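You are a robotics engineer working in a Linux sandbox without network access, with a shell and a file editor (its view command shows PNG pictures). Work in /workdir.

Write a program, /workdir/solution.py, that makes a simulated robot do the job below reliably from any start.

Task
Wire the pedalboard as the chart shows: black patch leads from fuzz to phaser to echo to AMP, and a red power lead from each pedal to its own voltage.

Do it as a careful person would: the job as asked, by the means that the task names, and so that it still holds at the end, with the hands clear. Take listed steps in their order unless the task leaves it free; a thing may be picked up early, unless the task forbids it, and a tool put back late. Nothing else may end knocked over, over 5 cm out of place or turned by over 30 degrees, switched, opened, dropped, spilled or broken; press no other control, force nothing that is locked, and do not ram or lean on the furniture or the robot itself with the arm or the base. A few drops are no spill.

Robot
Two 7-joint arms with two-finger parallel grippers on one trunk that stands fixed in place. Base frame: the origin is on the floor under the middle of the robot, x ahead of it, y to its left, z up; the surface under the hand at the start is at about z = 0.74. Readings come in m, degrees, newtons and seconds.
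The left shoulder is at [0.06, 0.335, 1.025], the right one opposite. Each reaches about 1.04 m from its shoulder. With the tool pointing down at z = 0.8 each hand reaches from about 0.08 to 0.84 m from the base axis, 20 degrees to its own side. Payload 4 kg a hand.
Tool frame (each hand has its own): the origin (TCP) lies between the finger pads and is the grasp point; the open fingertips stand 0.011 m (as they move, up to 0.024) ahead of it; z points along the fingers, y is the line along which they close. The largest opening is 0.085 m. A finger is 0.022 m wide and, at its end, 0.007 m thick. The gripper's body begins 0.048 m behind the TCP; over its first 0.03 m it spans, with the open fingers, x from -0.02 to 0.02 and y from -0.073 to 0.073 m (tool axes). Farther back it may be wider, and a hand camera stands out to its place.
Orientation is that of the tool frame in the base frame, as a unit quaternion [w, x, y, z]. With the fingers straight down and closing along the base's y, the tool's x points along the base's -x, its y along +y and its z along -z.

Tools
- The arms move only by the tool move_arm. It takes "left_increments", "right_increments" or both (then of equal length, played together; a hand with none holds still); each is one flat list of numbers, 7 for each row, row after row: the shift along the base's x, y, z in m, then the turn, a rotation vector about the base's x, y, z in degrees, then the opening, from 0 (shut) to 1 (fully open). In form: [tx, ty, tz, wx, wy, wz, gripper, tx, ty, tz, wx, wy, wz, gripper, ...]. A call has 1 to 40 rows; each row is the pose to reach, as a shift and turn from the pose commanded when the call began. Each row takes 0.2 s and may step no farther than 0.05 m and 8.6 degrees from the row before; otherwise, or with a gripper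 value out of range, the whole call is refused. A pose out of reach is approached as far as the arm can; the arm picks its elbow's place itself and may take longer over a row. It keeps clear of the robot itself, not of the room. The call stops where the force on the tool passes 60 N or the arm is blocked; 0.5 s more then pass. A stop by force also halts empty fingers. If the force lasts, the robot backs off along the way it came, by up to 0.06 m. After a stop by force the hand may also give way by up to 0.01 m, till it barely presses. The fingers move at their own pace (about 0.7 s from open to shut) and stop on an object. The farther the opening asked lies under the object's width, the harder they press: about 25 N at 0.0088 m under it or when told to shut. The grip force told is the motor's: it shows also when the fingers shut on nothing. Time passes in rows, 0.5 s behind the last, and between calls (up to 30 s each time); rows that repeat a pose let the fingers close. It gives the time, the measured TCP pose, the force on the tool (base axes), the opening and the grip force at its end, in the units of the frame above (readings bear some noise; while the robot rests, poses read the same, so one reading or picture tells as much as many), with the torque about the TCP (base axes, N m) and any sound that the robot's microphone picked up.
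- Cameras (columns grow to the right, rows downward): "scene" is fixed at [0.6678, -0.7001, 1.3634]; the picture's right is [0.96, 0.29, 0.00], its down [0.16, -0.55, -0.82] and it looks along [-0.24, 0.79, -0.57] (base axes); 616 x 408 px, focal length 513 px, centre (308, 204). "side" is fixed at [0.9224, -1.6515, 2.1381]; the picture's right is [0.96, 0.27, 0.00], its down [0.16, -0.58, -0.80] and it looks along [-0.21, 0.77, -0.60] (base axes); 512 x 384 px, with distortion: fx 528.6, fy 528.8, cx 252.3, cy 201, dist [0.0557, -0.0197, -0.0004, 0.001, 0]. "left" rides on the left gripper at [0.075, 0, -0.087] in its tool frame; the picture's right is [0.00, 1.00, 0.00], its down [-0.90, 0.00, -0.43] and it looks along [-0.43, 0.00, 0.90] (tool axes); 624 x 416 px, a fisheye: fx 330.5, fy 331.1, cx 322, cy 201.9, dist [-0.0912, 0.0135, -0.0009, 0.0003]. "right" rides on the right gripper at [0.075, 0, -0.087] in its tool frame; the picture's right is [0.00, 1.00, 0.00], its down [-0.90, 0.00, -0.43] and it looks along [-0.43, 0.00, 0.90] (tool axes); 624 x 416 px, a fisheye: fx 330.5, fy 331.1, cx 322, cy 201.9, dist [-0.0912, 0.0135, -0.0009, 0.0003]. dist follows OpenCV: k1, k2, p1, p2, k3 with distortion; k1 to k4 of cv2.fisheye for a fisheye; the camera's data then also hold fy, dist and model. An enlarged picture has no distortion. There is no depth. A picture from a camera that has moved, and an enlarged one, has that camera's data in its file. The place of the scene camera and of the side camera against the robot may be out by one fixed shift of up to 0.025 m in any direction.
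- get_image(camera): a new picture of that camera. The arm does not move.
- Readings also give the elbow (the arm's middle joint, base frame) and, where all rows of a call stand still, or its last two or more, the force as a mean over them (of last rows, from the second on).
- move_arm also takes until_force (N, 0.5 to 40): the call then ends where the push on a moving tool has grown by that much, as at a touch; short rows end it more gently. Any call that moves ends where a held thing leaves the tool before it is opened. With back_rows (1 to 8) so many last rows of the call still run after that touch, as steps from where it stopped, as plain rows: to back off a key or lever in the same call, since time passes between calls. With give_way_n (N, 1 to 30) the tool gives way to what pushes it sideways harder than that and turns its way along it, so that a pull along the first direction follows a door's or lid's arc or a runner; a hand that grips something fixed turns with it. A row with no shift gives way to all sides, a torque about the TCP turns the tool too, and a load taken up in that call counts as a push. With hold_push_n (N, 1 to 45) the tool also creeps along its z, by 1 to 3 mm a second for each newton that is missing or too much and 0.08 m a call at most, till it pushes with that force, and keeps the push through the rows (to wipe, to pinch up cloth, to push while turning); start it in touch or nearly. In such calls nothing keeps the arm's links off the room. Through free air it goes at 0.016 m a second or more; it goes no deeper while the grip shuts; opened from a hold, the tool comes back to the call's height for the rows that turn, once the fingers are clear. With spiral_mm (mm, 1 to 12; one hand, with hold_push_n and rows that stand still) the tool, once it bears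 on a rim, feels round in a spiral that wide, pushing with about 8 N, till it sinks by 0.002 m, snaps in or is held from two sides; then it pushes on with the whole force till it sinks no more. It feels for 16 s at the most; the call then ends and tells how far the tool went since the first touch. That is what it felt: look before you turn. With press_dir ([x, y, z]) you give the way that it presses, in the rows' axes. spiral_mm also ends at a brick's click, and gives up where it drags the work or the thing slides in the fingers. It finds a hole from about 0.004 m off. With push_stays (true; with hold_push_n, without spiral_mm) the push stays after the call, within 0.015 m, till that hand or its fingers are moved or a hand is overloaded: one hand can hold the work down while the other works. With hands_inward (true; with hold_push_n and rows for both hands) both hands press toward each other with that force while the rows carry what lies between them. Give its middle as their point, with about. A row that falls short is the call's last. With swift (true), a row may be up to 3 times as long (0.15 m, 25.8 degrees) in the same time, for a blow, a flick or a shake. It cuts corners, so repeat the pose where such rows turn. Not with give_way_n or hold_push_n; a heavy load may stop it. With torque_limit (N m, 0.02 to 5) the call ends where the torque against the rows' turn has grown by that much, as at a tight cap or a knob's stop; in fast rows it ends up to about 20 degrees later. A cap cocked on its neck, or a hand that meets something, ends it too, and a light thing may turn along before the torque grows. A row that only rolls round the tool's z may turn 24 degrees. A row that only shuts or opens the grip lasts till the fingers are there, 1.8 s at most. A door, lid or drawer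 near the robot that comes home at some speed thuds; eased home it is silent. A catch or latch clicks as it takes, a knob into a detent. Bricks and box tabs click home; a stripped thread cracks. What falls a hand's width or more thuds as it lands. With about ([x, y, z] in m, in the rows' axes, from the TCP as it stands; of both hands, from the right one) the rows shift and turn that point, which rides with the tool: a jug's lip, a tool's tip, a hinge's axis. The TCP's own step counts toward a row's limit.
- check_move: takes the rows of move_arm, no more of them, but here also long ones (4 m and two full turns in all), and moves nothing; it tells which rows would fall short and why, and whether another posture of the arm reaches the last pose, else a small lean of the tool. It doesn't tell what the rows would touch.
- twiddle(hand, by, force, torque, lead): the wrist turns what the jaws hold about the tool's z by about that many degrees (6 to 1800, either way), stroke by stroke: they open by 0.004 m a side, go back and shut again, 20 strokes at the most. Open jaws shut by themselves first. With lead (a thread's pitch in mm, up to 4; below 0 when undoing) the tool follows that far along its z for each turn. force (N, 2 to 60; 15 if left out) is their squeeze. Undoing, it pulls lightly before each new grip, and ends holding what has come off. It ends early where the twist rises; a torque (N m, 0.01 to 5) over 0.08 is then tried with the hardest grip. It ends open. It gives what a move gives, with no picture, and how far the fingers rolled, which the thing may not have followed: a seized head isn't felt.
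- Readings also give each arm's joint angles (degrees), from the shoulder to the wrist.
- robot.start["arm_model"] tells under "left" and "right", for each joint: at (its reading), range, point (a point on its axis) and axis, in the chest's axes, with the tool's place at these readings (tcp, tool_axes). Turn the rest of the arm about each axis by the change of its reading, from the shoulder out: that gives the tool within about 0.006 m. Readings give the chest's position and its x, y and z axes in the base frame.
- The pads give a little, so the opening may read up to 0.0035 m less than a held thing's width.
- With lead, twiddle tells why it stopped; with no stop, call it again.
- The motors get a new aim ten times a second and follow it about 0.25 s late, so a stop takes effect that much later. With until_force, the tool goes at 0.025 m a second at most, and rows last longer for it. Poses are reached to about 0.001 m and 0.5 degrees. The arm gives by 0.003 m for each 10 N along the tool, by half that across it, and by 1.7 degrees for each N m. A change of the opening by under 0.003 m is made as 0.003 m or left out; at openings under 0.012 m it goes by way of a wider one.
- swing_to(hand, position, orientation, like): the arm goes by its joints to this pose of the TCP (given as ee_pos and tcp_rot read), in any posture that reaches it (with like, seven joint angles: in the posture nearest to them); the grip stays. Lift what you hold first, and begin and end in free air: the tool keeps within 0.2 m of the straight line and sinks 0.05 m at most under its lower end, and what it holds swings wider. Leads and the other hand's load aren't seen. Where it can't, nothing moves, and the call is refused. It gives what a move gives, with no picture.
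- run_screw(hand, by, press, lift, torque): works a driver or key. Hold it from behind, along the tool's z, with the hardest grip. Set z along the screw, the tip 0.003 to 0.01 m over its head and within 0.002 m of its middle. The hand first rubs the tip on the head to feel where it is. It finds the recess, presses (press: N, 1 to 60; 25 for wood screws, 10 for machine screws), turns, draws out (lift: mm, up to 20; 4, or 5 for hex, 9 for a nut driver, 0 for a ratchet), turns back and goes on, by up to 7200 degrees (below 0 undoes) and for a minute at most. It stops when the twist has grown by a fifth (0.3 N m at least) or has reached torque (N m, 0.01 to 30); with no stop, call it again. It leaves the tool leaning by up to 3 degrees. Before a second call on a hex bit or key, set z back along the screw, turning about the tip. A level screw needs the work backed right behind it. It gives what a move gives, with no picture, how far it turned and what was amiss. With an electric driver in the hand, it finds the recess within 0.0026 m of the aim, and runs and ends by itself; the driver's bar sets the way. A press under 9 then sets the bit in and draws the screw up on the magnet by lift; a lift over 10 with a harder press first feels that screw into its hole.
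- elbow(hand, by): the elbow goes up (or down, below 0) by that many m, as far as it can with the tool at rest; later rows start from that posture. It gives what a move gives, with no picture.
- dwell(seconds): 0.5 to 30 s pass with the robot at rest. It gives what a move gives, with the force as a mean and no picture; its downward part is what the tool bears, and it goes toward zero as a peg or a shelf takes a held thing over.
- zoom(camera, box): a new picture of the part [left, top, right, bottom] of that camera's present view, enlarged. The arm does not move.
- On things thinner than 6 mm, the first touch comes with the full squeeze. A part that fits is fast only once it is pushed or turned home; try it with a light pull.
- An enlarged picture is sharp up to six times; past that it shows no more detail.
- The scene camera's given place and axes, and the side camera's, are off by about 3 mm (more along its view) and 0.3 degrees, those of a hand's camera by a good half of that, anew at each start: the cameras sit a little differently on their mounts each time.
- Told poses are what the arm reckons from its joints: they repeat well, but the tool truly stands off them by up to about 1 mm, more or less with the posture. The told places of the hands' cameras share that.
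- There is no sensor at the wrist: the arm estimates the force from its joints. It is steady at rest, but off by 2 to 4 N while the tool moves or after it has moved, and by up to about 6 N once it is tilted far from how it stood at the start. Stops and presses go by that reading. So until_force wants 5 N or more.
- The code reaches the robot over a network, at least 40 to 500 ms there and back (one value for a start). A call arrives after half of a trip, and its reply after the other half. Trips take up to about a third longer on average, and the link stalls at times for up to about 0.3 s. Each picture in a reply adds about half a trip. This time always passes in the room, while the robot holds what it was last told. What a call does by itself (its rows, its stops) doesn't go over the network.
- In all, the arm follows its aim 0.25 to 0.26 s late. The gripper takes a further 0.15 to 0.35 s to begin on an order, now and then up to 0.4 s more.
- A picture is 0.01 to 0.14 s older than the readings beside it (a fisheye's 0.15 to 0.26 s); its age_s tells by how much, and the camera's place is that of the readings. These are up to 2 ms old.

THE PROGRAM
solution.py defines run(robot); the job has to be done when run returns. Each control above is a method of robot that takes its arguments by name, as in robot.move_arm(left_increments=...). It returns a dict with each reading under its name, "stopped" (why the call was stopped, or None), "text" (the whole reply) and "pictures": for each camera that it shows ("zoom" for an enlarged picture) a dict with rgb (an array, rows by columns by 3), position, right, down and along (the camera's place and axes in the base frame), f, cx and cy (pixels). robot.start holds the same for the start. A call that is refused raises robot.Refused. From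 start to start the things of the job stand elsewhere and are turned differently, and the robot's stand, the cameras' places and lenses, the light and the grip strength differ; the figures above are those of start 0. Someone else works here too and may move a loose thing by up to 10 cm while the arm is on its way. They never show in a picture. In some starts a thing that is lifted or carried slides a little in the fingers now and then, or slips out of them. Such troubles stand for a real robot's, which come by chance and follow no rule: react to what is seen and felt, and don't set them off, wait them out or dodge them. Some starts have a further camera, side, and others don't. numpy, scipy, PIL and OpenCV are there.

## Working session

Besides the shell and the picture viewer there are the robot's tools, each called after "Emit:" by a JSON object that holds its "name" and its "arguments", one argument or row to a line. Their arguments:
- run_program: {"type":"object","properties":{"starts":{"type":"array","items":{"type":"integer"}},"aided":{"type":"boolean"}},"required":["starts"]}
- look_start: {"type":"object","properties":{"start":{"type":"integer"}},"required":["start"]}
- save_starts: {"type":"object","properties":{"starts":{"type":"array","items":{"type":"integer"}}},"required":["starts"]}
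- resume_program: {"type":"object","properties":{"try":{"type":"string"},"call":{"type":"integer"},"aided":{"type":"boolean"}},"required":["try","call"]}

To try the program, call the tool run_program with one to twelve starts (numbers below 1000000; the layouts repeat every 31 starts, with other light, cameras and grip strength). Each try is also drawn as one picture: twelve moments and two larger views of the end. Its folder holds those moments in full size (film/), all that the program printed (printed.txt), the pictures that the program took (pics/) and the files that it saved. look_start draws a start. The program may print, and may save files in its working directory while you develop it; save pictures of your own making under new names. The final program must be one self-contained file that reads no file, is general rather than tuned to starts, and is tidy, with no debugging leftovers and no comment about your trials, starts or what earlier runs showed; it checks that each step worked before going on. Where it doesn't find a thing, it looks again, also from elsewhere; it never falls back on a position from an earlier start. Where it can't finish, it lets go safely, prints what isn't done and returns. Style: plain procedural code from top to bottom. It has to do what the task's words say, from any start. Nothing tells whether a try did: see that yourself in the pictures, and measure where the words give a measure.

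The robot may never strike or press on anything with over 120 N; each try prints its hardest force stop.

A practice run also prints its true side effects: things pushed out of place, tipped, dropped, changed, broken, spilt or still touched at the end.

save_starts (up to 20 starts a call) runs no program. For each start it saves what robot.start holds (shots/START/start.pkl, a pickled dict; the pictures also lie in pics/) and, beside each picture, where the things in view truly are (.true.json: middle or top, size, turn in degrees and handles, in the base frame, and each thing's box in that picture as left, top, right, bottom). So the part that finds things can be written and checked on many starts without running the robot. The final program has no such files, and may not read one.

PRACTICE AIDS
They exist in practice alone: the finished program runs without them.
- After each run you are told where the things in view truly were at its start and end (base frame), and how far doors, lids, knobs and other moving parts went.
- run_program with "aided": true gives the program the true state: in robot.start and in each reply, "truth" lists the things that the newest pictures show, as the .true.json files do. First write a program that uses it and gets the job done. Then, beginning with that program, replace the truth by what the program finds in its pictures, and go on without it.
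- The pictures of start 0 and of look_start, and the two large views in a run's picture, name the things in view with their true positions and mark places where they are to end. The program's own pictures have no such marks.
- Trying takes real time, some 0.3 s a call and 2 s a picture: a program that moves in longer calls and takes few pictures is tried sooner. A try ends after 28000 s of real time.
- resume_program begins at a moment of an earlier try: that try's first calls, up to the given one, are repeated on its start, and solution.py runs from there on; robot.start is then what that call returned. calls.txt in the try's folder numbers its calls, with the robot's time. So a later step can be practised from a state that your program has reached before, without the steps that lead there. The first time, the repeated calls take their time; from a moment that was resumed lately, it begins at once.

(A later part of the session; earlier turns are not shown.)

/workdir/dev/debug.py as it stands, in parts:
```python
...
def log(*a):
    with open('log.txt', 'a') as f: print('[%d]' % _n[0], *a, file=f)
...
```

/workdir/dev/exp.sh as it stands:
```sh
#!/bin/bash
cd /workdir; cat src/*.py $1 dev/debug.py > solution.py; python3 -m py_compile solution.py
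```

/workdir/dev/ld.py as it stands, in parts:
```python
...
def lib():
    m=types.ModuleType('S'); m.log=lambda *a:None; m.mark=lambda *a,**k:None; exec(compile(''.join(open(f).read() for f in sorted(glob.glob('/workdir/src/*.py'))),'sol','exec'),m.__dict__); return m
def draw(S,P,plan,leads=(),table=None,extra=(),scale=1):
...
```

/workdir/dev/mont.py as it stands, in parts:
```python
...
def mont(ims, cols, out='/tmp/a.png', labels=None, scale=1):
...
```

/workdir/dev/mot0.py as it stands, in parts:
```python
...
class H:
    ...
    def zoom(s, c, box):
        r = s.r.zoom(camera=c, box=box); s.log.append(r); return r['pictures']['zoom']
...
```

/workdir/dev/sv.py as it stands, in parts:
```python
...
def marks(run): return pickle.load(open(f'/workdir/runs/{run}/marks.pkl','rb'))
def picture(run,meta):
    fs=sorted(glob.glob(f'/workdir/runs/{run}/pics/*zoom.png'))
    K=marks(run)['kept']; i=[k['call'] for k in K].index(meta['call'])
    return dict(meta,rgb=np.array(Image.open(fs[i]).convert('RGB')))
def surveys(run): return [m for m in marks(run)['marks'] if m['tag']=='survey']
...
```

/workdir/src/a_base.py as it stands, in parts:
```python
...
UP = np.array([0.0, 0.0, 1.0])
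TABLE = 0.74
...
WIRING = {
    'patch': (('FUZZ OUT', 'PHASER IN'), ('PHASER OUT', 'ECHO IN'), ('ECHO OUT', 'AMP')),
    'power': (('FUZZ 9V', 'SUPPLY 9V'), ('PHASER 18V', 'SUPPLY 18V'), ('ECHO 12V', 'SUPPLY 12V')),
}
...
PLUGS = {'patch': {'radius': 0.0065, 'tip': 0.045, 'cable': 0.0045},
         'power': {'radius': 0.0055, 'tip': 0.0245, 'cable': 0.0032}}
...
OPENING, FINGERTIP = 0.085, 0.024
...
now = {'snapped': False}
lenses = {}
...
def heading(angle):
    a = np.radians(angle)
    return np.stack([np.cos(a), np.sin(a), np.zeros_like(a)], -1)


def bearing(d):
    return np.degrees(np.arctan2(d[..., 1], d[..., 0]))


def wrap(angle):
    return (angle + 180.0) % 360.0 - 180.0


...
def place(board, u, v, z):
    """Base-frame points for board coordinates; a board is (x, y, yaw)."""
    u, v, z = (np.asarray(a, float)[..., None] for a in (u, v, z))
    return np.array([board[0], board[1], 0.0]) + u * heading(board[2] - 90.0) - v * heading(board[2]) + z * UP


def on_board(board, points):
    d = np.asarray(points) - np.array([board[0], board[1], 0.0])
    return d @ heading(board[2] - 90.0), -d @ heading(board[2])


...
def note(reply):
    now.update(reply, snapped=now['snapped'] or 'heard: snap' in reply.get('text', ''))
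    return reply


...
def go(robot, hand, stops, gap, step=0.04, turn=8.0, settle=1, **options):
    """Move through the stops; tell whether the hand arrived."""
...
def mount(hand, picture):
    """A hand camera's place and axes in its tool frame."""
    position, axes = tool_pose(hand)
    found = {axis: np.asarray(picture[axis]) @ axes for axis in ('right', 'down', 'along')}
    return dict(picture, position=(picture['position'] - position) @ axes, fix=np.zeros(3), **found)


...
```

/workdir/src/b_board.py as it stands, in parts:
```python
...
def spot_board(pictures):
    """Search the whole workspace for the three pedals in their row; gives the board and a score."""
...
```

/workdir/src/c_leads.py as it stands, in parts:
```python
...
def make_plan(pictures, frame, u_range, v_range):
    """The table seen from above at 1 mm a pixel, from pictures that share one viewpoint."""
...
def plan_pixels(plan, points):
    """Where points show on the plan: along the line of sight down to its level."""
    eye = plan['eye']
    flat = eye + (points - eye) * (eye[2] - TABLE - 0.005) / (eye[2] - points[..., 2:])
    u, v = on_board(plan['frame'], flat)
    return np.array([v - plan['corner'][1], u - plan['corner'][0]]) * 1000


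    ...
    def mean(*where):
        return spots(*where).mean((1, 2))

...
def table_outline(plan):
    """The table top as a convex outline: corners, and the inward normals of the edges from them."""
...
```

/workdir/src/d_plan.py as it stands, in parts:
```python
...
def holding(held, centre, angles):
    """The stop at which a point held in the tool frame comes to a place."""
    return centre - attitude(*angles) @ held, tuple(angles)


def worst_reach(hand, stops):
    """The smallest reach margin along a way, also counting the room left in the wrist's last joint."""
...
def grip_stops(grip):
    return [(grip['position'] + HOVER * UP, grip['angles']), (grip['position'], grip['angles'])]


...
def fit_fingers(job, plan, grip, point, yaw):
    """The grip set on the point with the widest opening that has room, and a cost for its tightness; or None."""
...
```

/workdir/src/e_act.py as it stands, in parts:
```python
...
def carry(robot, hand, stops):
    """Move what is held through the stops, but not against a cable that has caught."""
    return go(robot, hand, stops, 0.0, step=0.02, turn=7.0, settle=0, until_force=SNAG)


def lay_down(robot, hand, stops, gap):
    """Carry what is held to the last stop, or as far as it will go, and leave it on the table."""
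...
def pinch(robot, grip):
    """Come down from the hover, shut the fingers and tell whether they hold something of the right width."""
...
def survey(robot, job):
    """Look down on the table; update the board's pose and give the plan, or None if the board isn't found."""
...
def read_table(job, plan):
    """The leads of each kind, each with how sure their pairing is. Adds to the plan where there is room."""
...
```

View /tmp/a.png

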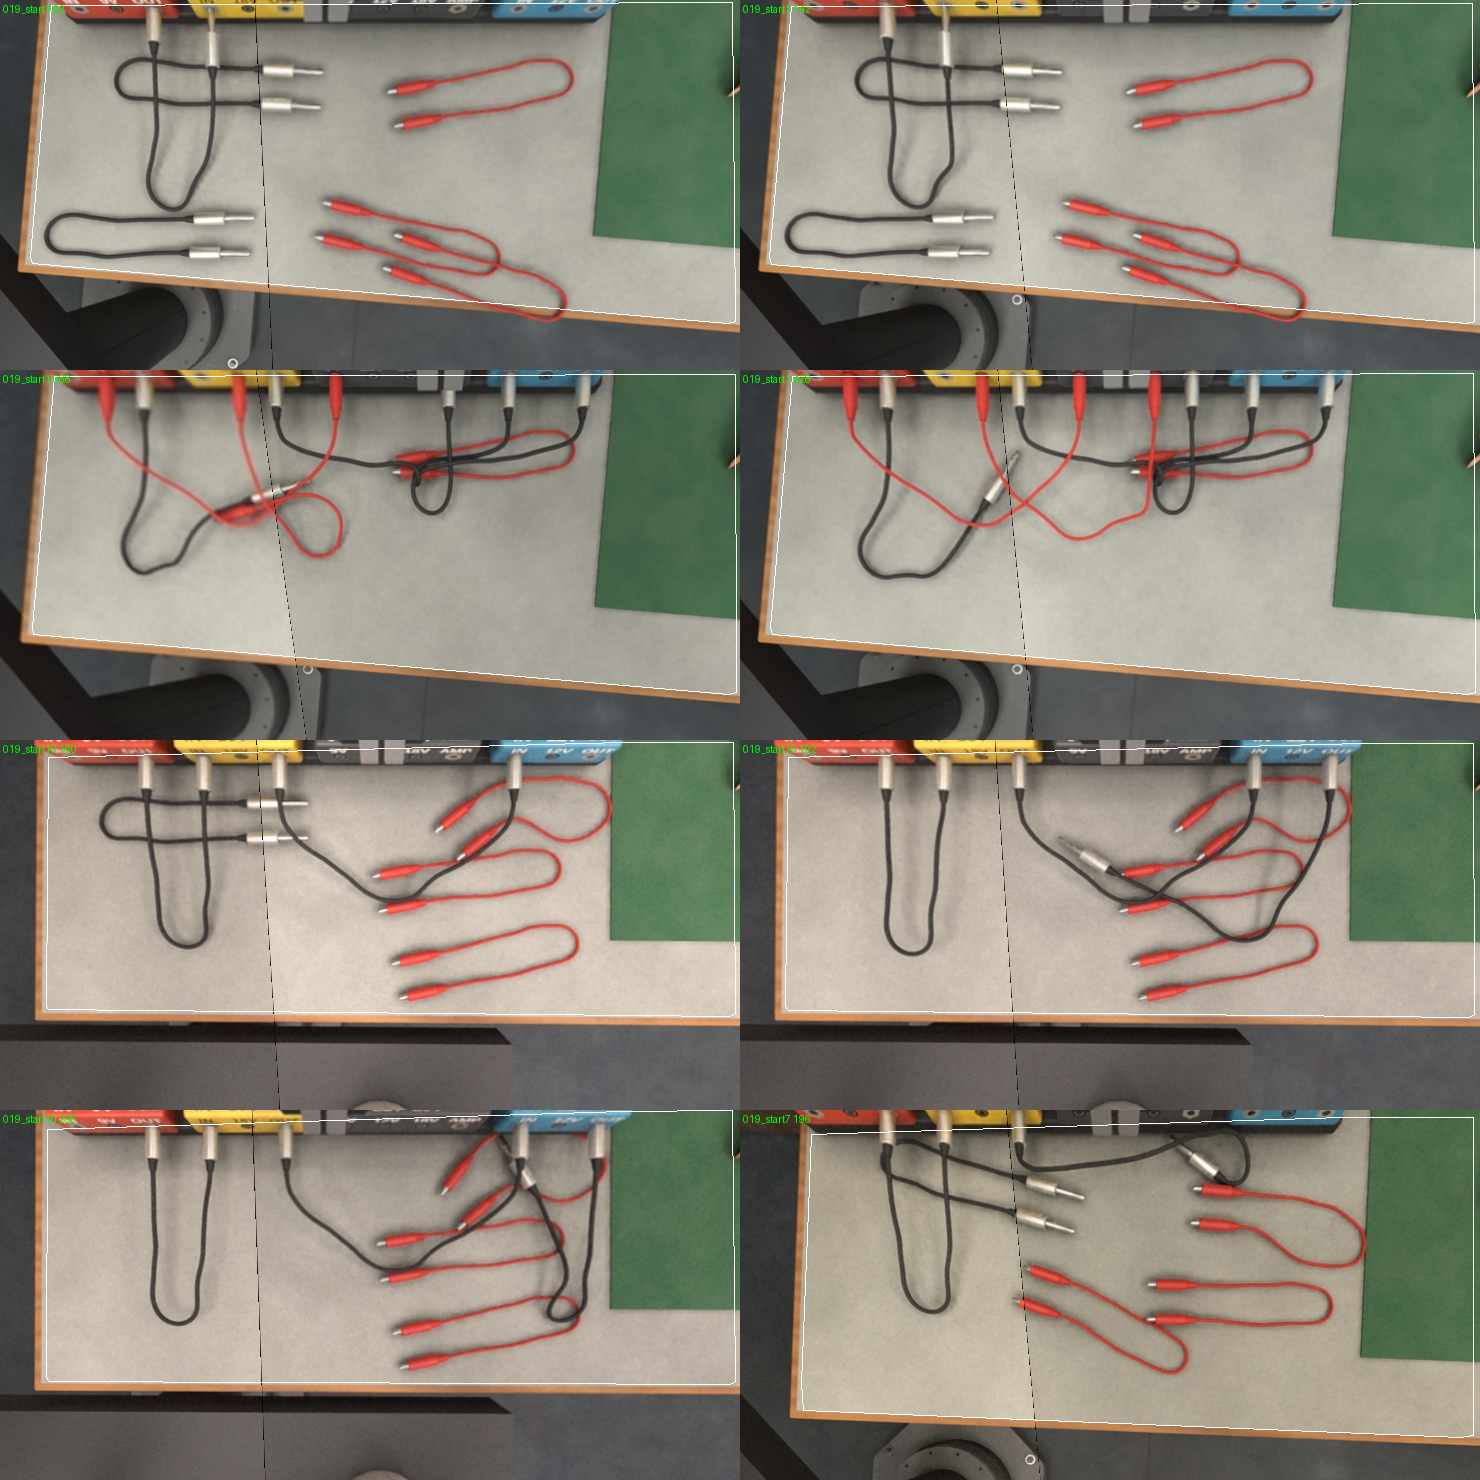

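```bash
cd /workdir/dev; cat > mates.py <<'EOF'
"""how the mate moves when the first plug of a lead is seated"""
import re,sys,glob,numpy as np
rows=[]
for run in sys.argv[1:]:
  for f in sorted(glob.glob(f'/workdir/runs/{run}/log.txt')):
    L=None; pend=None
    for l in open(f):
        m=re.match(r'\[(\d+)\] leads (\[.*\]) \S+$',l)
        if m:
            L=eval(m.group(2))
            if pend and pend.get('ok'):
                for c,e in L:
                    if e[0]==pend['s']: rows.append((pend['s'],f.split('/')[-2][9:],pend['n'],pend['a'],pend['b'],e[1]))
            pend=None
        m=re.match(r'\[(\d+)\] try \w+ (.*?) \[ *(\S+) +(\S+) *\]',l)
        if m and L:
            p=(int(m.group(3)),int(m.group(4)))
            for c,e in L:
                for i in (0,1):
                    if isinstance(e[i],tuple) and e[i][:2]==p and not isinstance(e[1-i],str): pend=dict(s=m.group(2),n=m.group(1),a=e[i],b=e[1-i])
        if 'SEATED' in l and pend: pend['ok']=1
for r in sorted(rows,key=lambda r:r[0]):
    t=lambda e:'%4d %4d %4d'%e[:3] if e else '     none     '
    print('%-11s %2s %3s | held %s | mate %s -> %s'%(r[0],r[1],r[2],t(r[3]),t(r[4]),t(r[5])))
EOF
python3 mates.py '019*' '011*'
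```

```text
AMP          0 186 | held  174  168  -85 | mate  158  231 -104 ->      none     
AMP          1 229 | held  175   74  -90 | mate  176   40  -92 ->  228   45   32
AMP         14 198 | held  172  217  -96 | mate  168  252  -96 ->      none     
AMP         21 127 | held  217  238  -89 | mate  218  273  -89 ->  287  302  175
AMP          4 175 | held  188  103  -89 | mate  197   33  -77 ->  207   43   29
AMP          5 222 | held  160  138  -88 | mate  149   45  -63 ->  198   65   44
AMP          7 277 | held  216   82  -68 | mate  228  165 -113 ->  347  202 -164
AMP         21 234 | held  194  130  -93 | mate  188   29  -64 ->  217   46   38
AMP          3 120 | held  181  240  -94 | mate  177  274  -95 ->  266  313  172
ECHO 12V     0 380 | held  361  161   78 | mate  361   80   63 ->  363   78   78
ECHO 12V     4 361 | held  315  198  123 | mate  293  132  102 ->      none     
ECHO 12V     5 477 | held  388  190   82 | mate      none      ->  280   29   71
ECHO 12V     0 379 | held  315  134   69 | mate  311  195   73 ->  305  194   89
ECHO 12V     3 331 | held  336  250   89 | mate  334  283   86 ->  325  282  131
ECHO 12V     7 558 | held  309  179  101 | mate  336   20   43 ->  356   37   52
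ECHO OUT    10 160 | held  161   67  -89 | mate  161   33  -91 ->  254   90   61
ECHO OUT     0 163 | held  238  196  -64 | mate      none      ->  275  146   71
FUZZ OUT     0  11 | held  214  166 -111 | mate  200  199 -114 ->  190  192  -98
FUZZ OUT     1  11 | held  155  108  -94 | mate  154  143  -94 ->  147  148  -81
FUZZ OUT    10  11 | held  184   98  -94 | mate  182  133  -94 ->  171  138  -69
FUZZ OUT    14  11 | held  157  144  -86 | mate  158  178  -84 ->  160  179  -90
FUZZ OUT     4  11 | held  175  148  -86 | mate  179  182  -86 ->  173  181  -90
FUZZ OUT     5  11 | held  214  148  -91 | mate  216  183  -91 ->  188  167  -86
FUZZ OUT     7  11 | held   89  132  -95 | mate   85  166  -97 ->  141  170  -97
FUZZ OUT     0  11 | held  213  167 -112 | mate  198  199 -113 ->  166  168  -89
FUZZ OUT    21  11 | held  210  158  -91 | mate  209  193  -91 ->  207  192  -98
FUZZ OUT     3  11 | held  196  159  -89 | mate  197  194  -89 ->  189  194  -95
FUZZ OUT     7  11 | held  129  215  -97 | mate  122  248  -97 ->  130  248 -124
PHASER 18V   1 350 | held  219  195  116 | mate      none      ->      none     
PHASER 18V  21 381 | held  362  157  109 | mate      none      ->      none     
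PHASER 18V   7 489 | held  105  164   76 | mate  155   79   37 ->  156   76   41
PHASER IN   21  11 | held  208   60  -95 | mate  204   95  -95 ->  204   99  -54
PHASER OUT   0  99 | held  179  133 -117 | mate  183   64  -68 ->  213   38    1
PHASER OUT   1 168 | held  104  222  -90 | mate  109  189  -90 ->  266  112  -87
PHASER OUT  10  74 | held  198  180 -104 | mate  189  213 -103 ->  246  235 -119
PHASER OUT  14 140 | held  184   59  -89 | mate  183   93  -90 ->  268   97  -52
PHASER OUT  21  68 | held  210  159  -81 | mate  213  195  -83 ->  274  193 -101
PHASER OUT   4  71 | held  142  221  -90 | mate  138  254  -87 ->  190  277 -155
PHASER OUT   5  70 | held  110  187 -100 | mate  102  217  -94 ->      none     
PHASER OUT   7  88 | held  129  215  -97 | mate  125  250  -99 ->      none     
PHASER OUT   0 109 | held  178  134 -112 | mate  177   70  -68 ->  228   39    1
PHASER OUT  21 155 | held  174  187  -96 | mate  170  222  -96 ->  182   44 -106
PHASER OUT   3  64 | held  216   49  -98 | mate  213   83  -95 ->  265   66  -39
SUPPLY 12V  14 387 | held  351  169   86 | mate  343   79   66 ->  338   53  -20
SUPPLY 12V  21 348 | held  435   59   18 | mate  330  175   99 ->  434   12  -43
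SUPPLY 12V   7 479 | held  354  150   19 | mate  378   82   27 ->  405   77    4
SUPPLY 12V  21 450 | held  280  176   90 | mate  382   38   26 ->  377   43  -26
SUPPLY 18V   0 320 | held  347  198   92 | mate  348  233   91 ->  329  245  140
SUPPLY 18V  10 287 | held  311  187  101 | mate  318  222  103 ->  309  230  128
SUPPLY 18V  14 320 | held  385  222  105 | mate  394  256  105 ->  360  266 -173
SUPPLY 18V  21 263 | held  329   80   76 | mate  338   46   75 ->  281    5   65
SUPPLY 18V   4 308 | held  331   97   84 | mate  332   62   85 ->  287   34   69
SUPPLY 18V   5 414 | held  302  170   97 | mate  286   31   81 ->  280   29   70
SUPPLY 18V   7 409 | held  329  149   90 | mate  329  179   88 ->  257  184  101
SUPPLY 18V   0 310 | held  332   95   83 | mate  338   60   83 ->  331   33   16
SUPPLY 18V   3 286 | held  304   48  110 | mate  317   80  111 ->  284  106   97
SUPPLY 9V    0 275 | held  314  168   87 | mate  316  133   89 ->  281   37   -3
SUPPLY 9V    1 290 | held  246  177   76 | mate  238  211   77 ->  215  223   89
SUPPLY 9V   10 233 | held  300   99  100 | mate  302  135  101 ->  238  177  119
SUPPLY 9V   14 276 | held  266  149   87 | mate  265  184   89 ->  228  205  120
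SUPPLY 9V   21 202 | held  321  239   87 | mate  319  274   87 ->  293  284  164
SUPPLY 9V    4 260 | held  416  211   72 | mate  405  245   73 ->  342  278 -179
SUPPLY 9V    5 320 | held  324  179   87 | mate  323  221   90 ->  291  247  154
SUPPLY 9V    7 362 | held  223  144   65 | mate  208  175   67 ->  177  172  100
SUPPLY 9V    0 244 | held  347  235   92 | mate  360  162   81 ->  351  166  -76
SUPPLY 9V   21 326 | held  273  214   78 | mate  268  242   78 ->  242  252  138
SUPPLY 9V    3 226 | held  347  174  102 | mate  355  208  103 ->  322  235  136
```

```bash
cd /workdir/dev
cat > e4.py <<'EOF'

def run(robot):
    note(robot.start); hand='right'
    pic=note(robot.get_image(camera='right'))['pictures']['right']; lenses[hand]=mount(hand,pic)
    board, score = spot_board([pic])
    job = {'board': board, 'table': None, 'working': 'right', 'view': 0, 'failed': [], 'stuck': set(),
           'seated': {kind: [[], [], []] for kind in WIRING}, 'earlier': {kind: [] for kind in WIRING}}
    for kind,(tu,tv,th) in (('power',(0.40,0.205,90)),('power',(0.31,0.20,90)),('patch',(0.20,0.11,-90))):
        plan=survey(robot,job); found=read_table(job,plan); board=job['board']
        leads=[l for l in found[kind][0] if all(l['ends'])]
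        leads.sort(key=lambda l:min(on_board(board,e['centre'])[1] for e in l['ends']))
        best=None
        for lead in leads[:2]:
            path=lead['path']; mid=np.mean([e['centre'] for e in lead['ends']],0)
            for k in range(24,len(path)-24):
                point=path[k]*[1,1,0]+(TABLE+0.002)*UP; yaw=bearing(path[k-2]-path[k+2])
                for turn,pitch in itertools.product((0,180),(0,15,25)):
                    g={'angles':(0,pitch,0),'ahead':-FINGERTIP*np.sin(np.radians(pitch)),'width':PLUGS[kind]['cable'],'floor':-0.0007,'point':point,'hand':hand}
                    g=fit_fingers(job,plan,g,point,yaw+turn)
                    if g and worst_reach(hand,grip_stops(g))>0.004:
                        c=g['cost']+0.3*abs(k-len(path)/2)+0.05*pitch+0.005*abs(wrap(yaw+turn-board[2]))+(3 if lead is leads[1] else 0)
                        if best is None or c<best[0]: best=(c,g,mid,k)
        c,g,mid,k=best; print(kind,round(c,1),k,np.round(g['angles']),np.int32(np.array(on_board(board,g['point']))*1000))
        theta=board[2]+th; turn=wrap(theta-bearing(mid-g['point'])); ang=(g['angles'][0]+turn,*g['angles'][1:])
        P=place(board,tu,tv,TABLE+0.002); H=0.125+PLUGS[kind]['tip']+0.06
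        def at(p,h,a=ang): return holding(g['held'],p+h*UP,a)
        over=g['point']+0.6*(mid-g['point'])*[1,1,0]-0.05*heading(board[2])
        go(robot,hand,grip_stops(g)[:1],g['gap'])
        if not pinch(robot,g): print('no pinch'); continue
        ok=carry(robot,hand,[at(g['point']+0.15*(over-g['point']),0.08,g['angles']),at(over,H,g['angles']),at(P+0.01*heading(theta),H)])
        print(ok,now['right_finger_gap']); robot.zoom(camera='scene',box=[100,20,520,340]); _kept.append(dict(call=-1))
        apex=P-0.165*heading(theta)
        lay_down(robot,hand,[at(P-0.05*heading(theta),H-0.07),at(P-0.115*heading(theta),0.06),at(apex,0.001)],g['gap'])
    survey(robot,job)
EOF
./exp.sh dev/e4.py
```

```text
(no output)
```

Emit:
{"name": "resume_program", "arguments": {
  "try": "019_start21",
  "call": 11
}}

```text
start 21: the program ran to its end; ended at 172 s after 40 calls; force stops 0; side effects: none; picture: runs/023_start21/film.png
truly, at the start (base frame, m): patch lead middle [0.372, 0.03, 0.743]; patch plug middle [0.44, -0.055, 0.746], turned -132.0 degrees; patch plug middle [0.464, -0.029, 0.746], turned -132.0 degrees; patch lead middle [0.429, 0.096, 0.743]; patch plug middle [0.49, 0.006, 0.746], turned -137.0 degrees; patch plug middle [0.516, 0.03, 0.746], turned -137.0 degrees; patch lead middle [0.501, 0.174, 0.743]; patch plug middle [0.555, 0.08, 0.746], turned -141.0 degrees; patch plug middle [0.582, 0.102, 0.746], turned -141.0 degrees; power lead middle [0.58, -0.181, 0.743]; power plug middle [0.502, -0.12, 0.745], turned 42.0 degrees; power plug middle [0.528, -0.097, 0.745], turned 42.0 degrees; power lead middle [0.757, -0.132, 0.744]; power plug middle [0.688, -0.065, 0.745], turned 42.0 degrees; power plug middle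 [0.715, -0.041, 0.745], turned 41.0 degrees; power lead middle [0.701, -0.067, 0.742]
truly, at the end (base frame, m): patch lead middle [0.372, 0.03, 0.743]; patch plug middle [0.44, -0.055, 0.746], turned -132.0 degrees; patch plug middle [0.464, -0.029, 0.746], turned -132.0 degrees; patch lead middle [0.43, 0.096, 0.743]; patch plug middle [0.49, 0.006, 0.746], turned -137.0 degrees; patch plug middle [0.515, 0.029, 0.746], turned 41.0 degrees; patch lead middle [0.454, 0.161, 0.743]; patch plug middle [0.502, 0.068, 0.746], turned -150.0 degrees; patch plug middle [0.516, 0.069, 0.746], turned -150.0 degrees; power lead middle [0.58, -0.181, 0.743]; power plug middle [0.502, -0.12, 0.745], turned 42.0 degrees; power plug middle [0.528, -0.097, 0.745], turned 42.0 degrees; power lead middle [0.747, -0.138, 0.744]; power plug middle [0.683, -0.068, 0.746], turned -143.0 degrees; power plug middle [0.714, -0.042, 0.746], turned -142.0 degrees; power lead middle [0.681, -0.222, 0.743]
power 5.5 34 [102.  25.   0.] [475  94]
True 0.0015
power 2.4 36 [-43.   0.   0.] [548 145]
no pinch
patch 2.5 24 [122.   0.   0.] [60 79]
True 0.004
{} cpu 25
```

```bash
cd /workdir/dev; cut -c1-250 ../runs/023_start21/log.txt; python3 - <<'EOF'
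from sv import *
S=lib(); run='023_start21'; ims=[]
for m in surveys(run)[1:]:
    P=[picture(run,p) for p in m['pics']]; plan=S.make_plan(P,m['board'],(-0.1,0.64),(-0.03,0.34)); ims.append(draw(S,P,plan))
fs=sorted(glob.glob(f'/workdir/runs/{run}/pics/*zoom.png')); K=marks(run)['kept']
z=[cv2.resize(np.array(Image.open(f).convert('RGB')),(485,370)) for f,k in zip(fs,K) if k['call']==-1]
mont(ims+z,2)
EOF
```

```text
[0] begin
[4] survey [ 0.4692  0.2974 45.1239] 0.83 40.0
[7] down [ 0.4 -0.2  0.9] [-2.6, -0.9, 1.1] None
[8] gap 0.0021 39.6 [-1.3, -2.2, 1.4]
[15]    ! ['right hand out of reach, approached as far as the arm can: row 3 (row 3: joint 4 at its end (1 is at the shoulder); short by 0.021 m and 0.0 degrees)']
[15] go failed right (array([ 0.7299, -0.2562,  0.9   ]), array([114.496 ,  24.9015,  -0.0561])) [ 0.7283 -0.2559  0.8792] [-3.2, 80.3, -82.1, 1.1, -121.7, -109.5, 110.5] ['right hand out of reach, approached as far as the arm can: row 3 (row 3: join
[18] survey [ 0.4692  0.2975 45.162 ] 0.83 93.5
[21] down [ 0.4 -0.1  3. ] [-1.9, -1.6, 4.2] None
[26] survey [ 0.4693  0.2977 45.1118] 0.83 117.0
[29] down [ 0.6 -0.5  0.9] [-2.0, -1.8, 3.6] None
[30] gap 0.004 40.3 [-0.3, -1.9, 3.3]
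[40] survey [ 0.4688  0.2972 45.2026] 0.83 171.2
```

View /tmp/a.png

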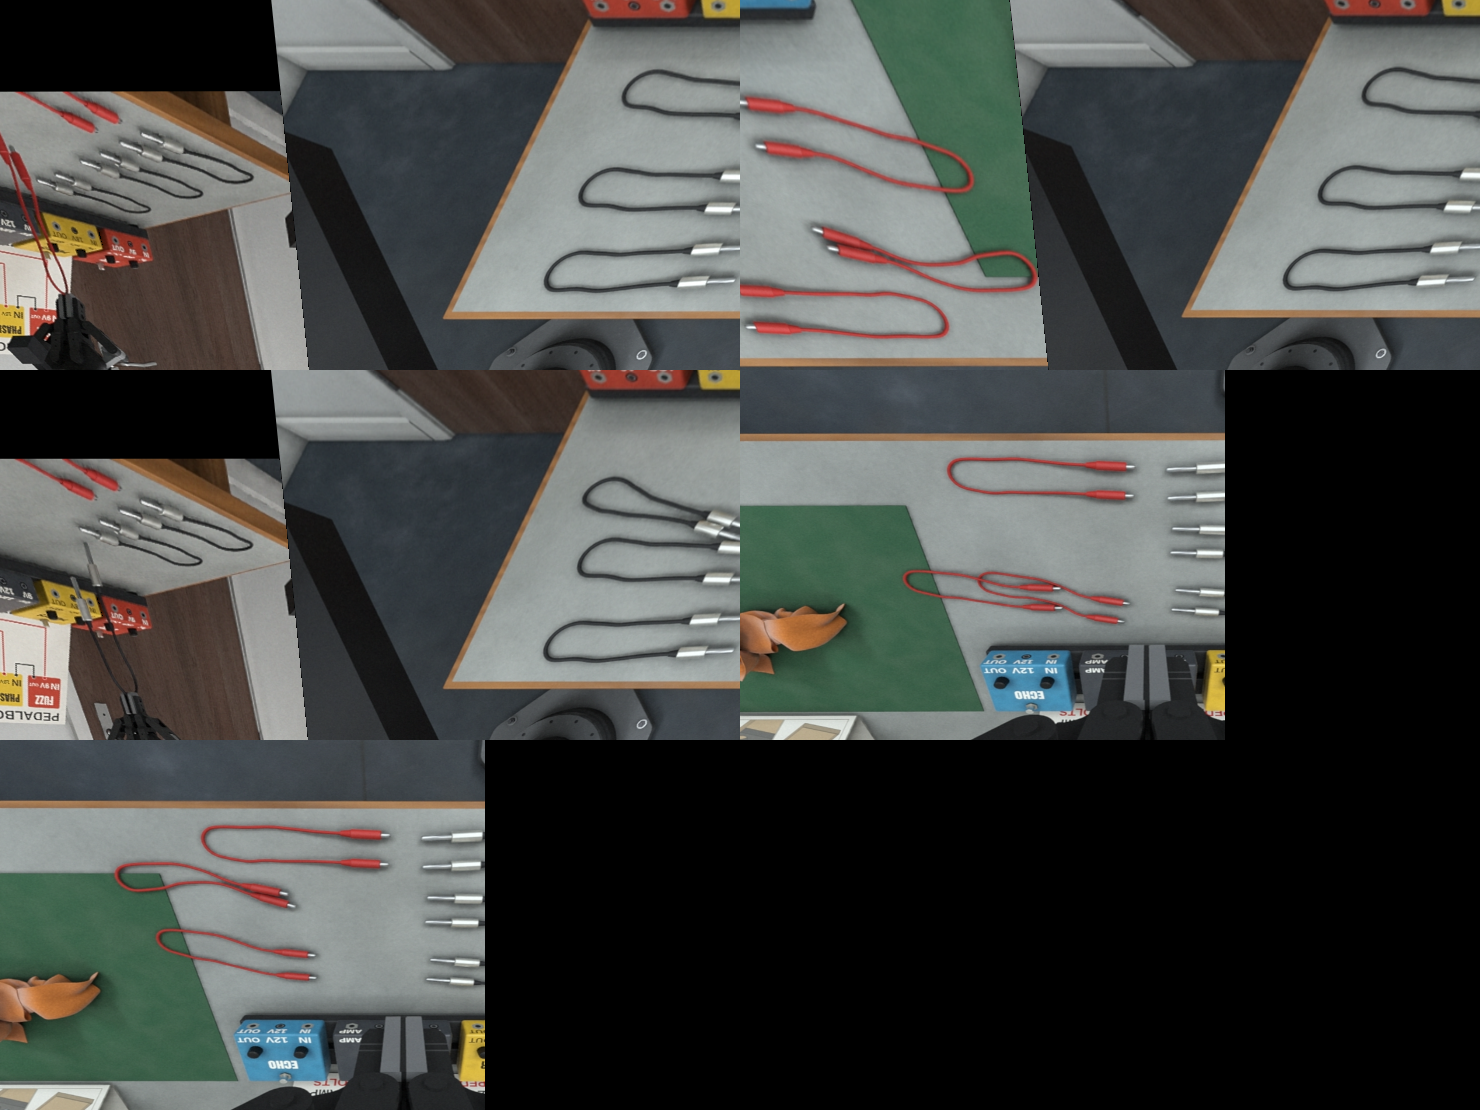

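```bash
cd /workdir/dev
python3 - <<'EOF'
from sv import *
S=lib(); acc=None; ims=[]
for kind,sel in (('patch',lambda m:sum(map(len,m['seated']['patch']))==6),('start',lambda m:not any(m['seated']['patch']))):
    A=np.zeros((370,740,3),np.float32)
    for run in sorted(os.path.basename(r) for r in glob.glob('/workdir/runs/01[019]_*')):
        try: ms=[m for m in surveys(run) if sel(m)]
        except Exception: continue
        if not ms: continue
        m=ms[0]; P=[picture(run,p) for p in m['pics']]; plan=S.make_plan(P,m['board'],(-0.1,0.64),(-0.03,0.34))
        A[...,1]=np.maximum(A[...,1],plan['patch']*0.8); A[...,2]=np.maximum(A[...,2],plan['patch']*0.8)
        if kind=='start': A[...,0]=np.maximum(A[...,0],plan['power'])
        print(run,np.round(m['board'],2),end='; ')
        tab=m['table'] or S.table_outline(plan)
        cv2.polylines(A,[np.int32(S.plan_pixels(plan,tab[0]+[0,0,S.TABLE])[::-1].T)],True,(.5,.5,0))
    im=np.uint8(A*255)
    for v in range(0,340,50): im[v+30,::4]=255
    for u in range(0,640,100): im[::4,u+100]=255
    ims.append(im)
mont(ims,2)
EOF
```

```text
011_start3 [ 0.5  -0.08 -1.49]; 019_start0 [ 0.41  0.23 47.37]; 019_start1 [ 0.41  0.2  50.17]; 019_start14 [ 0.42  0.29 50.45]; 019_start21 [ 0.47  0.3  45.06]; 019_start4 [ 0.48 -0.08 -0.95]; 019_start5 [ 0.41  0.14 47.22]; 011_start0 [ 0.41  0.23 47.46]; 011_start21 [ 0.47  0.3  45.06]; 011_start3 [ 0.5  -0.08 -1.69]; 011_start7 [ 0.45  0.27 47.17]; 019_start0 [ 0.41  0.23 47.39]; 019_start1 [ 0.41  0.2  50.12]; 019_start10 [ 0.43 -0.05  0.33]; 019_start14 [ 0.42  0.28 51.27]; 019_start21 [ 0.47  0.3  45.14]; 019_start4 [ 0.48 -0.08 -1.16]; 019_start5 [ 0.41  0.14 47.16]; 019_start7 [ 0.45  0.27 47.02]; 
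```

View /tmp/a.png

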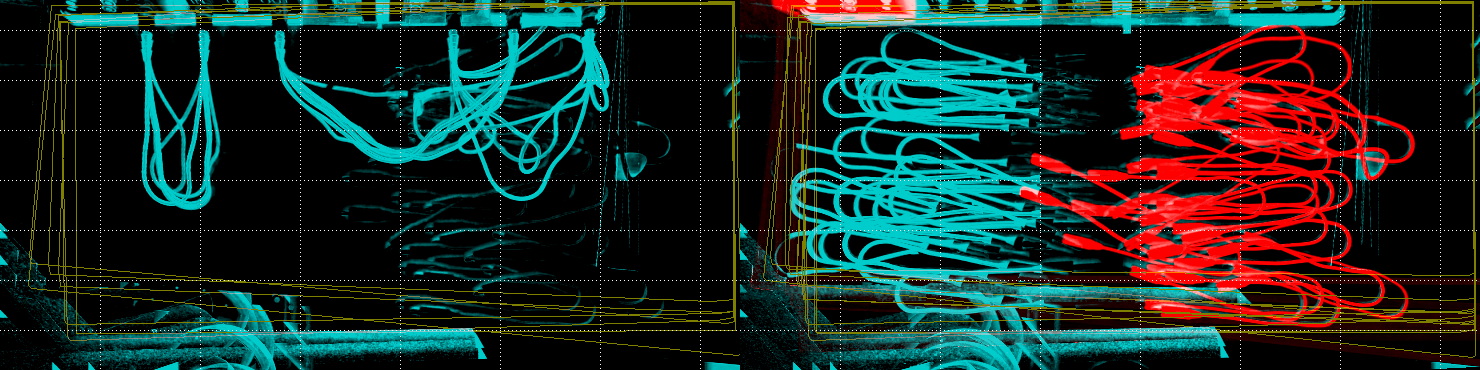

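```bash
cd /workdir; grep -h -B1 -A1 'search' runs/019_start4/log.txt | cut -c1-150 | head -12; grep -h 'survey' runs/019_start*/log.txt | awk '{print $(NF-1)}' | sort -n | awk '{a[NR]=$1} END {print NR,a[1],a[5],a[10],a[20],a[40],a[int(NR/2)]}'; grep -h -A3 BOOT runs/019_start{0,14,7}/log.txt | grep push | awk '{print $(NF)}' | tr '\n' ' '; grep -h check_move runs/019_start{4,10}/log.txt | cut -c1-330 | sed -n '1p;4p;6p'; grep -h -A1 'close look' runs/019_start5/log.txt | grep close | cut -c1-80 | tail -9
```

```text
[169] survey [ 0.4835 -0.0833 -0.9523] 0.29 391.0
[172] search [ 0.478 -0.09   0.   ] 3.5591724
[175] survey [ 0.4845 -0.0835 -1.3203] 0.59 398.9
--
[219] survey [ 0.4837 -0.0832 -1.0424] 0.29 500.3
[222] search [ 0.478 -0.09   0.   ] 3.5553923
[225] survey [ 0.4843 -0.0834 -1.2306] 0.58 507.6
--
[334] survey [ 0.4835 -0.0835 -0.8334] 0.3 752.6
[337] search [ 0.478 -0.09   0.   ] 3.544424
[340] survey [ 0.4838 -0.0841 -0.9869] 0.57 759.6
--
298 0.29 0.3 0.33 0.35 0.36 0.46
0.0079 0.0079 SNAP 0.0079 0.0079 SNAP 0.0127 0.0127 0.0124 0.0127 0.0127 0.0127 0.0128 0.0128 0.0051 0.0051 0.0051 0.0072 0.0083 0.0083 [103] check_move right hand would fall short: row 6, 7, 8, 9 (row 6: joint 5, 7 at its end (1 is at the shoulder); short by 0.002 m and 6.0 degrees; another posture of the arm reaches the last pose)
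[260] check_move left hand would fall short: row 6, 7, 8, 9, 10, 11, 12 (row 6: joint 5, 7 at its end (1 is at the shoulder); short by 0.006 m and 53.0 degrees; another posture of the arm reaches the last pose)
[314] check_move left hand would fall short: row 6, 7, 8, 9, 10, 11, 12 (row 6: joint 5, 7 at its end (1 is at the shoulder); short by 0.009 m and 66.0 degrees; another posture of the arm reaches the last pose)
[255] close look [-4.   1.8  0. ] 0.2 0.81 0.76
[270] close look [-5.7 -2.1  0. ] 0.0 0.67 0.86
[293] close look [-3.7 -3.4  0. ] -5.6 0.73 0.87
[323] close look [-1.7 -2.2  0. ] -0.6 0.87 1.0
[348] close look [ 1.4 -3.2  0. ] -1.8 0.99 0.97
[371] close look [-1.1 -2.   0. ] 0.0 0.8 1.0
[381] close look [-0.1 -1.1  0. ] 1.0 0.8 1.0
[417] close look [-1.6 -2.5  0. ] -0.2 0.9 1.0
[480] close look [-2.7 -1.9  0. ] 0.0 0.8 0.99
```

```bash
cd /workdir; sed -n '/^\[189\] try/,/^\[206\]/p;/^\[252\] try/,/^\[274\]/p;/^\[368\] try/,/^\[375\]/p' runs/019_start5/log.txt | grep -v leads | cut -c1-210;  sed -n '/^\[231\] try/,/^\[238\]/p' runs/019_start7/log.txt | cut -c1-210; grep -h -B1 check_move runs/019_start{4,10}/log.txt | grep try | cut -c1-120 | sed -n '1,6p'; grep -h carried runs/019_start{4,10,14}/log.txt | sed 's/.*\] \[/[/' | head -40 | tr '\n' ' '
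```

```text
[189] try right AMP [147  76] (29, 0) 0 gap 0.024 retreat 0.01 7.7
[192] close look [3.4 1.5 0. ] -2.2 0.51 0.87
[194]    ! ["stopped in row 5 (right hand): the force on the tool changed by as much as was asked; the commanded pose now lies on the row's line, as far along as the tool got"]
[194] go failed right (array([ 0.4559, -0.0045,  0.767 ]), array([-39.,  29.,   0.])) [ 0.4569 -0.0042  0.7732] [57.1, 49.1, 1.5, 95.4, -139.2, -45.3, -127.0] ["stopped in row 5 (right hand): the force on the t
[194] down [1.  0.3 6.2] [-0.9, 0.1, 0.7] stopped in row 5 (right hand): the force on the tool changed by as much as was asked; the commanded pose now lies on the row's line, as far along as the tool got
[196] FAILED AMP 407.3
[199] survey [ 0.409   0.1415 47.1778] 0.41 410.5
[199] try right AMP [148  75] (29, 0) 0 gap 0.024 retreat 0.01 10.2
[202] close look [-6.7  3.6  0. ] -6.6 0.6 0.83
[204] down [ 2.5 -2.1  4. ] [2.6, -2.1, 5.6] None
[206] FAILED AMP 429.6
[252] try right ECHO OUT [198  65] (15, 0) 0 gap 0.024 retreat 0.054 2.1
[255] close look [-4.   1.8  0. ] 0.2 0.81 0.76
[257] down [ 0.  -0.6 -0.1] [1.1, 0.6, -0.7] None
[258] gap 0.0128 28.5 [0.9, 0.9, -0.4]
[259]    ! ["stopped in row 14 (right hand): the force on the tool changed by as much as was asked; the commanded pose now lies on the row's line, as far along as the tool got"]
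[259] go failed right (array([ 0.7049, -0.2275,  0.8304]), array([47.1521, 15.    ,  0.    ])) [ 0.6061 -0.1599  0.8299] [-18.7, 57.2, -56.5, 85.8, -136.5, -51.4, 24.9] ["stopped in row 14 (right hand): the for
[259] carried False 0.0128 [-1.5, 1.4, -3.4] [-18.7, 57.2, -56.5, 85.8, -136.5, -51.4, 24.9]
[264] FAILED ECHO OUT 559.6
[267] survey [ 0.4088  0.1408 47.2014] 0.4 561.8
[267] try right ECHO OUT [235 105] (15, 0) 0 gap 0.0205 retreat 0.0 2.7
[270] close look [-5.7 -2.1  0. ] 0.0 0.67 0.86
[272] down [0.3 1.3 2.3] [2.4, 3.6, 3.8] None
[274] FAILED ECHO OUT 578.8
[368] try right SUPPLY 18V [310  78] (29, 0) 0 gap 0.022 retreat 0.0 5.1
[371] close look [-1.1 -2.   0. ] 0.0 0.8 1.0
[373] down [0.4 0.7 2.9] [0.9, 2.8, 3.3] None
[375] FAILED SUPPLY 18V 782.0
[231] try right AMP [190  79] (22, 0) 0 gap 0.0205 retreat 0.0 8.3
[234] close look [-3.   1.6  0. ] 2.4 0.8 0.95
[236] down [0.5 1.1 2.9] [-0.5, -1.3, 4.4] None
[238] FAILED AMP 513.8
[102] try right ECHO IN [190 277] (22, -5) 0 gap 0.024 retreat 0.0 5.2
[103] try right ECHO IN [190 277] (22, -5) 12 gap 0.024 retreat 0.0 6.4
[104] try right ECHO IN [190 277] (29, -5) 12 gap 0.024 retreat 0.0 6.8
[259] try left FUZZ 9V [238 177] (0, 0) 0 gap 0.022 retreat 0.0 2.4
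[312] try left PHASER 18V [309 230] (-6, 0) 0 gap 0.022 retreat 0.0 3.0
[313] try left PHASER 18V [309 230] (-6, 0) 0 gap 0.022 retreat 0.0 3.9
[15.5, 31.3, -23.6, 126.8, -117.4, -23.4, -94.0] [11.0, 28.9, -18.9, 131.7, -113.5, -17.7, -91.6] [5.7, 26.2, -9.3, 136.5, -109.9, -8.4, -83.6] [-62.7, 36.7, -46.0, 130.5, -109.6, -20.5, -41.3] [-46.2, 30.9, -35.2, 135.4, -104.7, -13.9, -57.0] [-68.1, 50.2, -57.9, 109.7, -125.5, -53.1, -19.2] [-38.2, 42.4, -56.4, 125.4, -114.1, -39.2, -65.6] [1.5, 42.4, -49.9, 119.9, -107.2, -42.7, -102.0] [-60.2, 59.3, -79.2, 131.4, -92.1, -57.1, -72.8] [-79.1, 79.9, -95.7, 123.4, -90.6, -78.6, -47.0] [-47.7, 43.2, -60.3, 132.6, -95.5, -36.5, -77.4] [-27.6, 51.0, -67.3, 122.3, -108.0, -52.7, -83.8] [24.7, 30.3, -24.0, 130.8, -112.1, -24.3, -108.1] [20.7, 26.7, -17.8, 136.5, -107.4, -17.2, -105.7] [48.9, 64.0, -47.7, 64.5, -118.8, -71.1, -100.6] [-56.8, 32.9, -43.3, 133.0, -124.4, -23.7, -31.7] [-77.0, 37.6, -51.0, 132.4, -112.8, -21.3, -27.4] [-37.5, 44.2, -64.7, 132.5, -106.6, -43.4, -80.1] [5.7, 45.1, -57.2, 122.8, -103.6, -49.4, -113.5] [-57.3, 71.9, -94.6, 140.1, -89.8, -77.3, -84.3] [31.2, 58.3, -47.9, 79.9, -123.1, -50.3, -42.1] [24.8, 59.0, -49.9, 80.6, -122.1, -50.0, -37.2] [22.3, 62.6, -49.2, 68.3, -130.3, -60.7, -22.5] [3.3, 67.4, -53.7, 61.1, -128.8, -57.6, -0.2] [6.2, 64.9, -52.9, 67.6, -127.6, -54.9, -8.5] [-3.9, 69.2, -55.0, 60.0, -130.4, -51.5, 8.1] [16.9, 61.7, -47.9, 70.6, -129.2, -52.1, -18.9] [38.7, 59.2, -42.3, 72.3, -128.9, -51.4, -40.1] [11.9, 64.0, -48.3, 65.2, -131.5, -54.2, -9.0] [-1.9, 53.9, -55.5, 100.9, -113.1, -65.6, -133.2] [15.3, 62.0, -45.7, 68.0, -132.7, -52.2, -13.1] [0.3, 68.1, -52.5, 60.4, -131.5, -50.3, 5.0] 
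```

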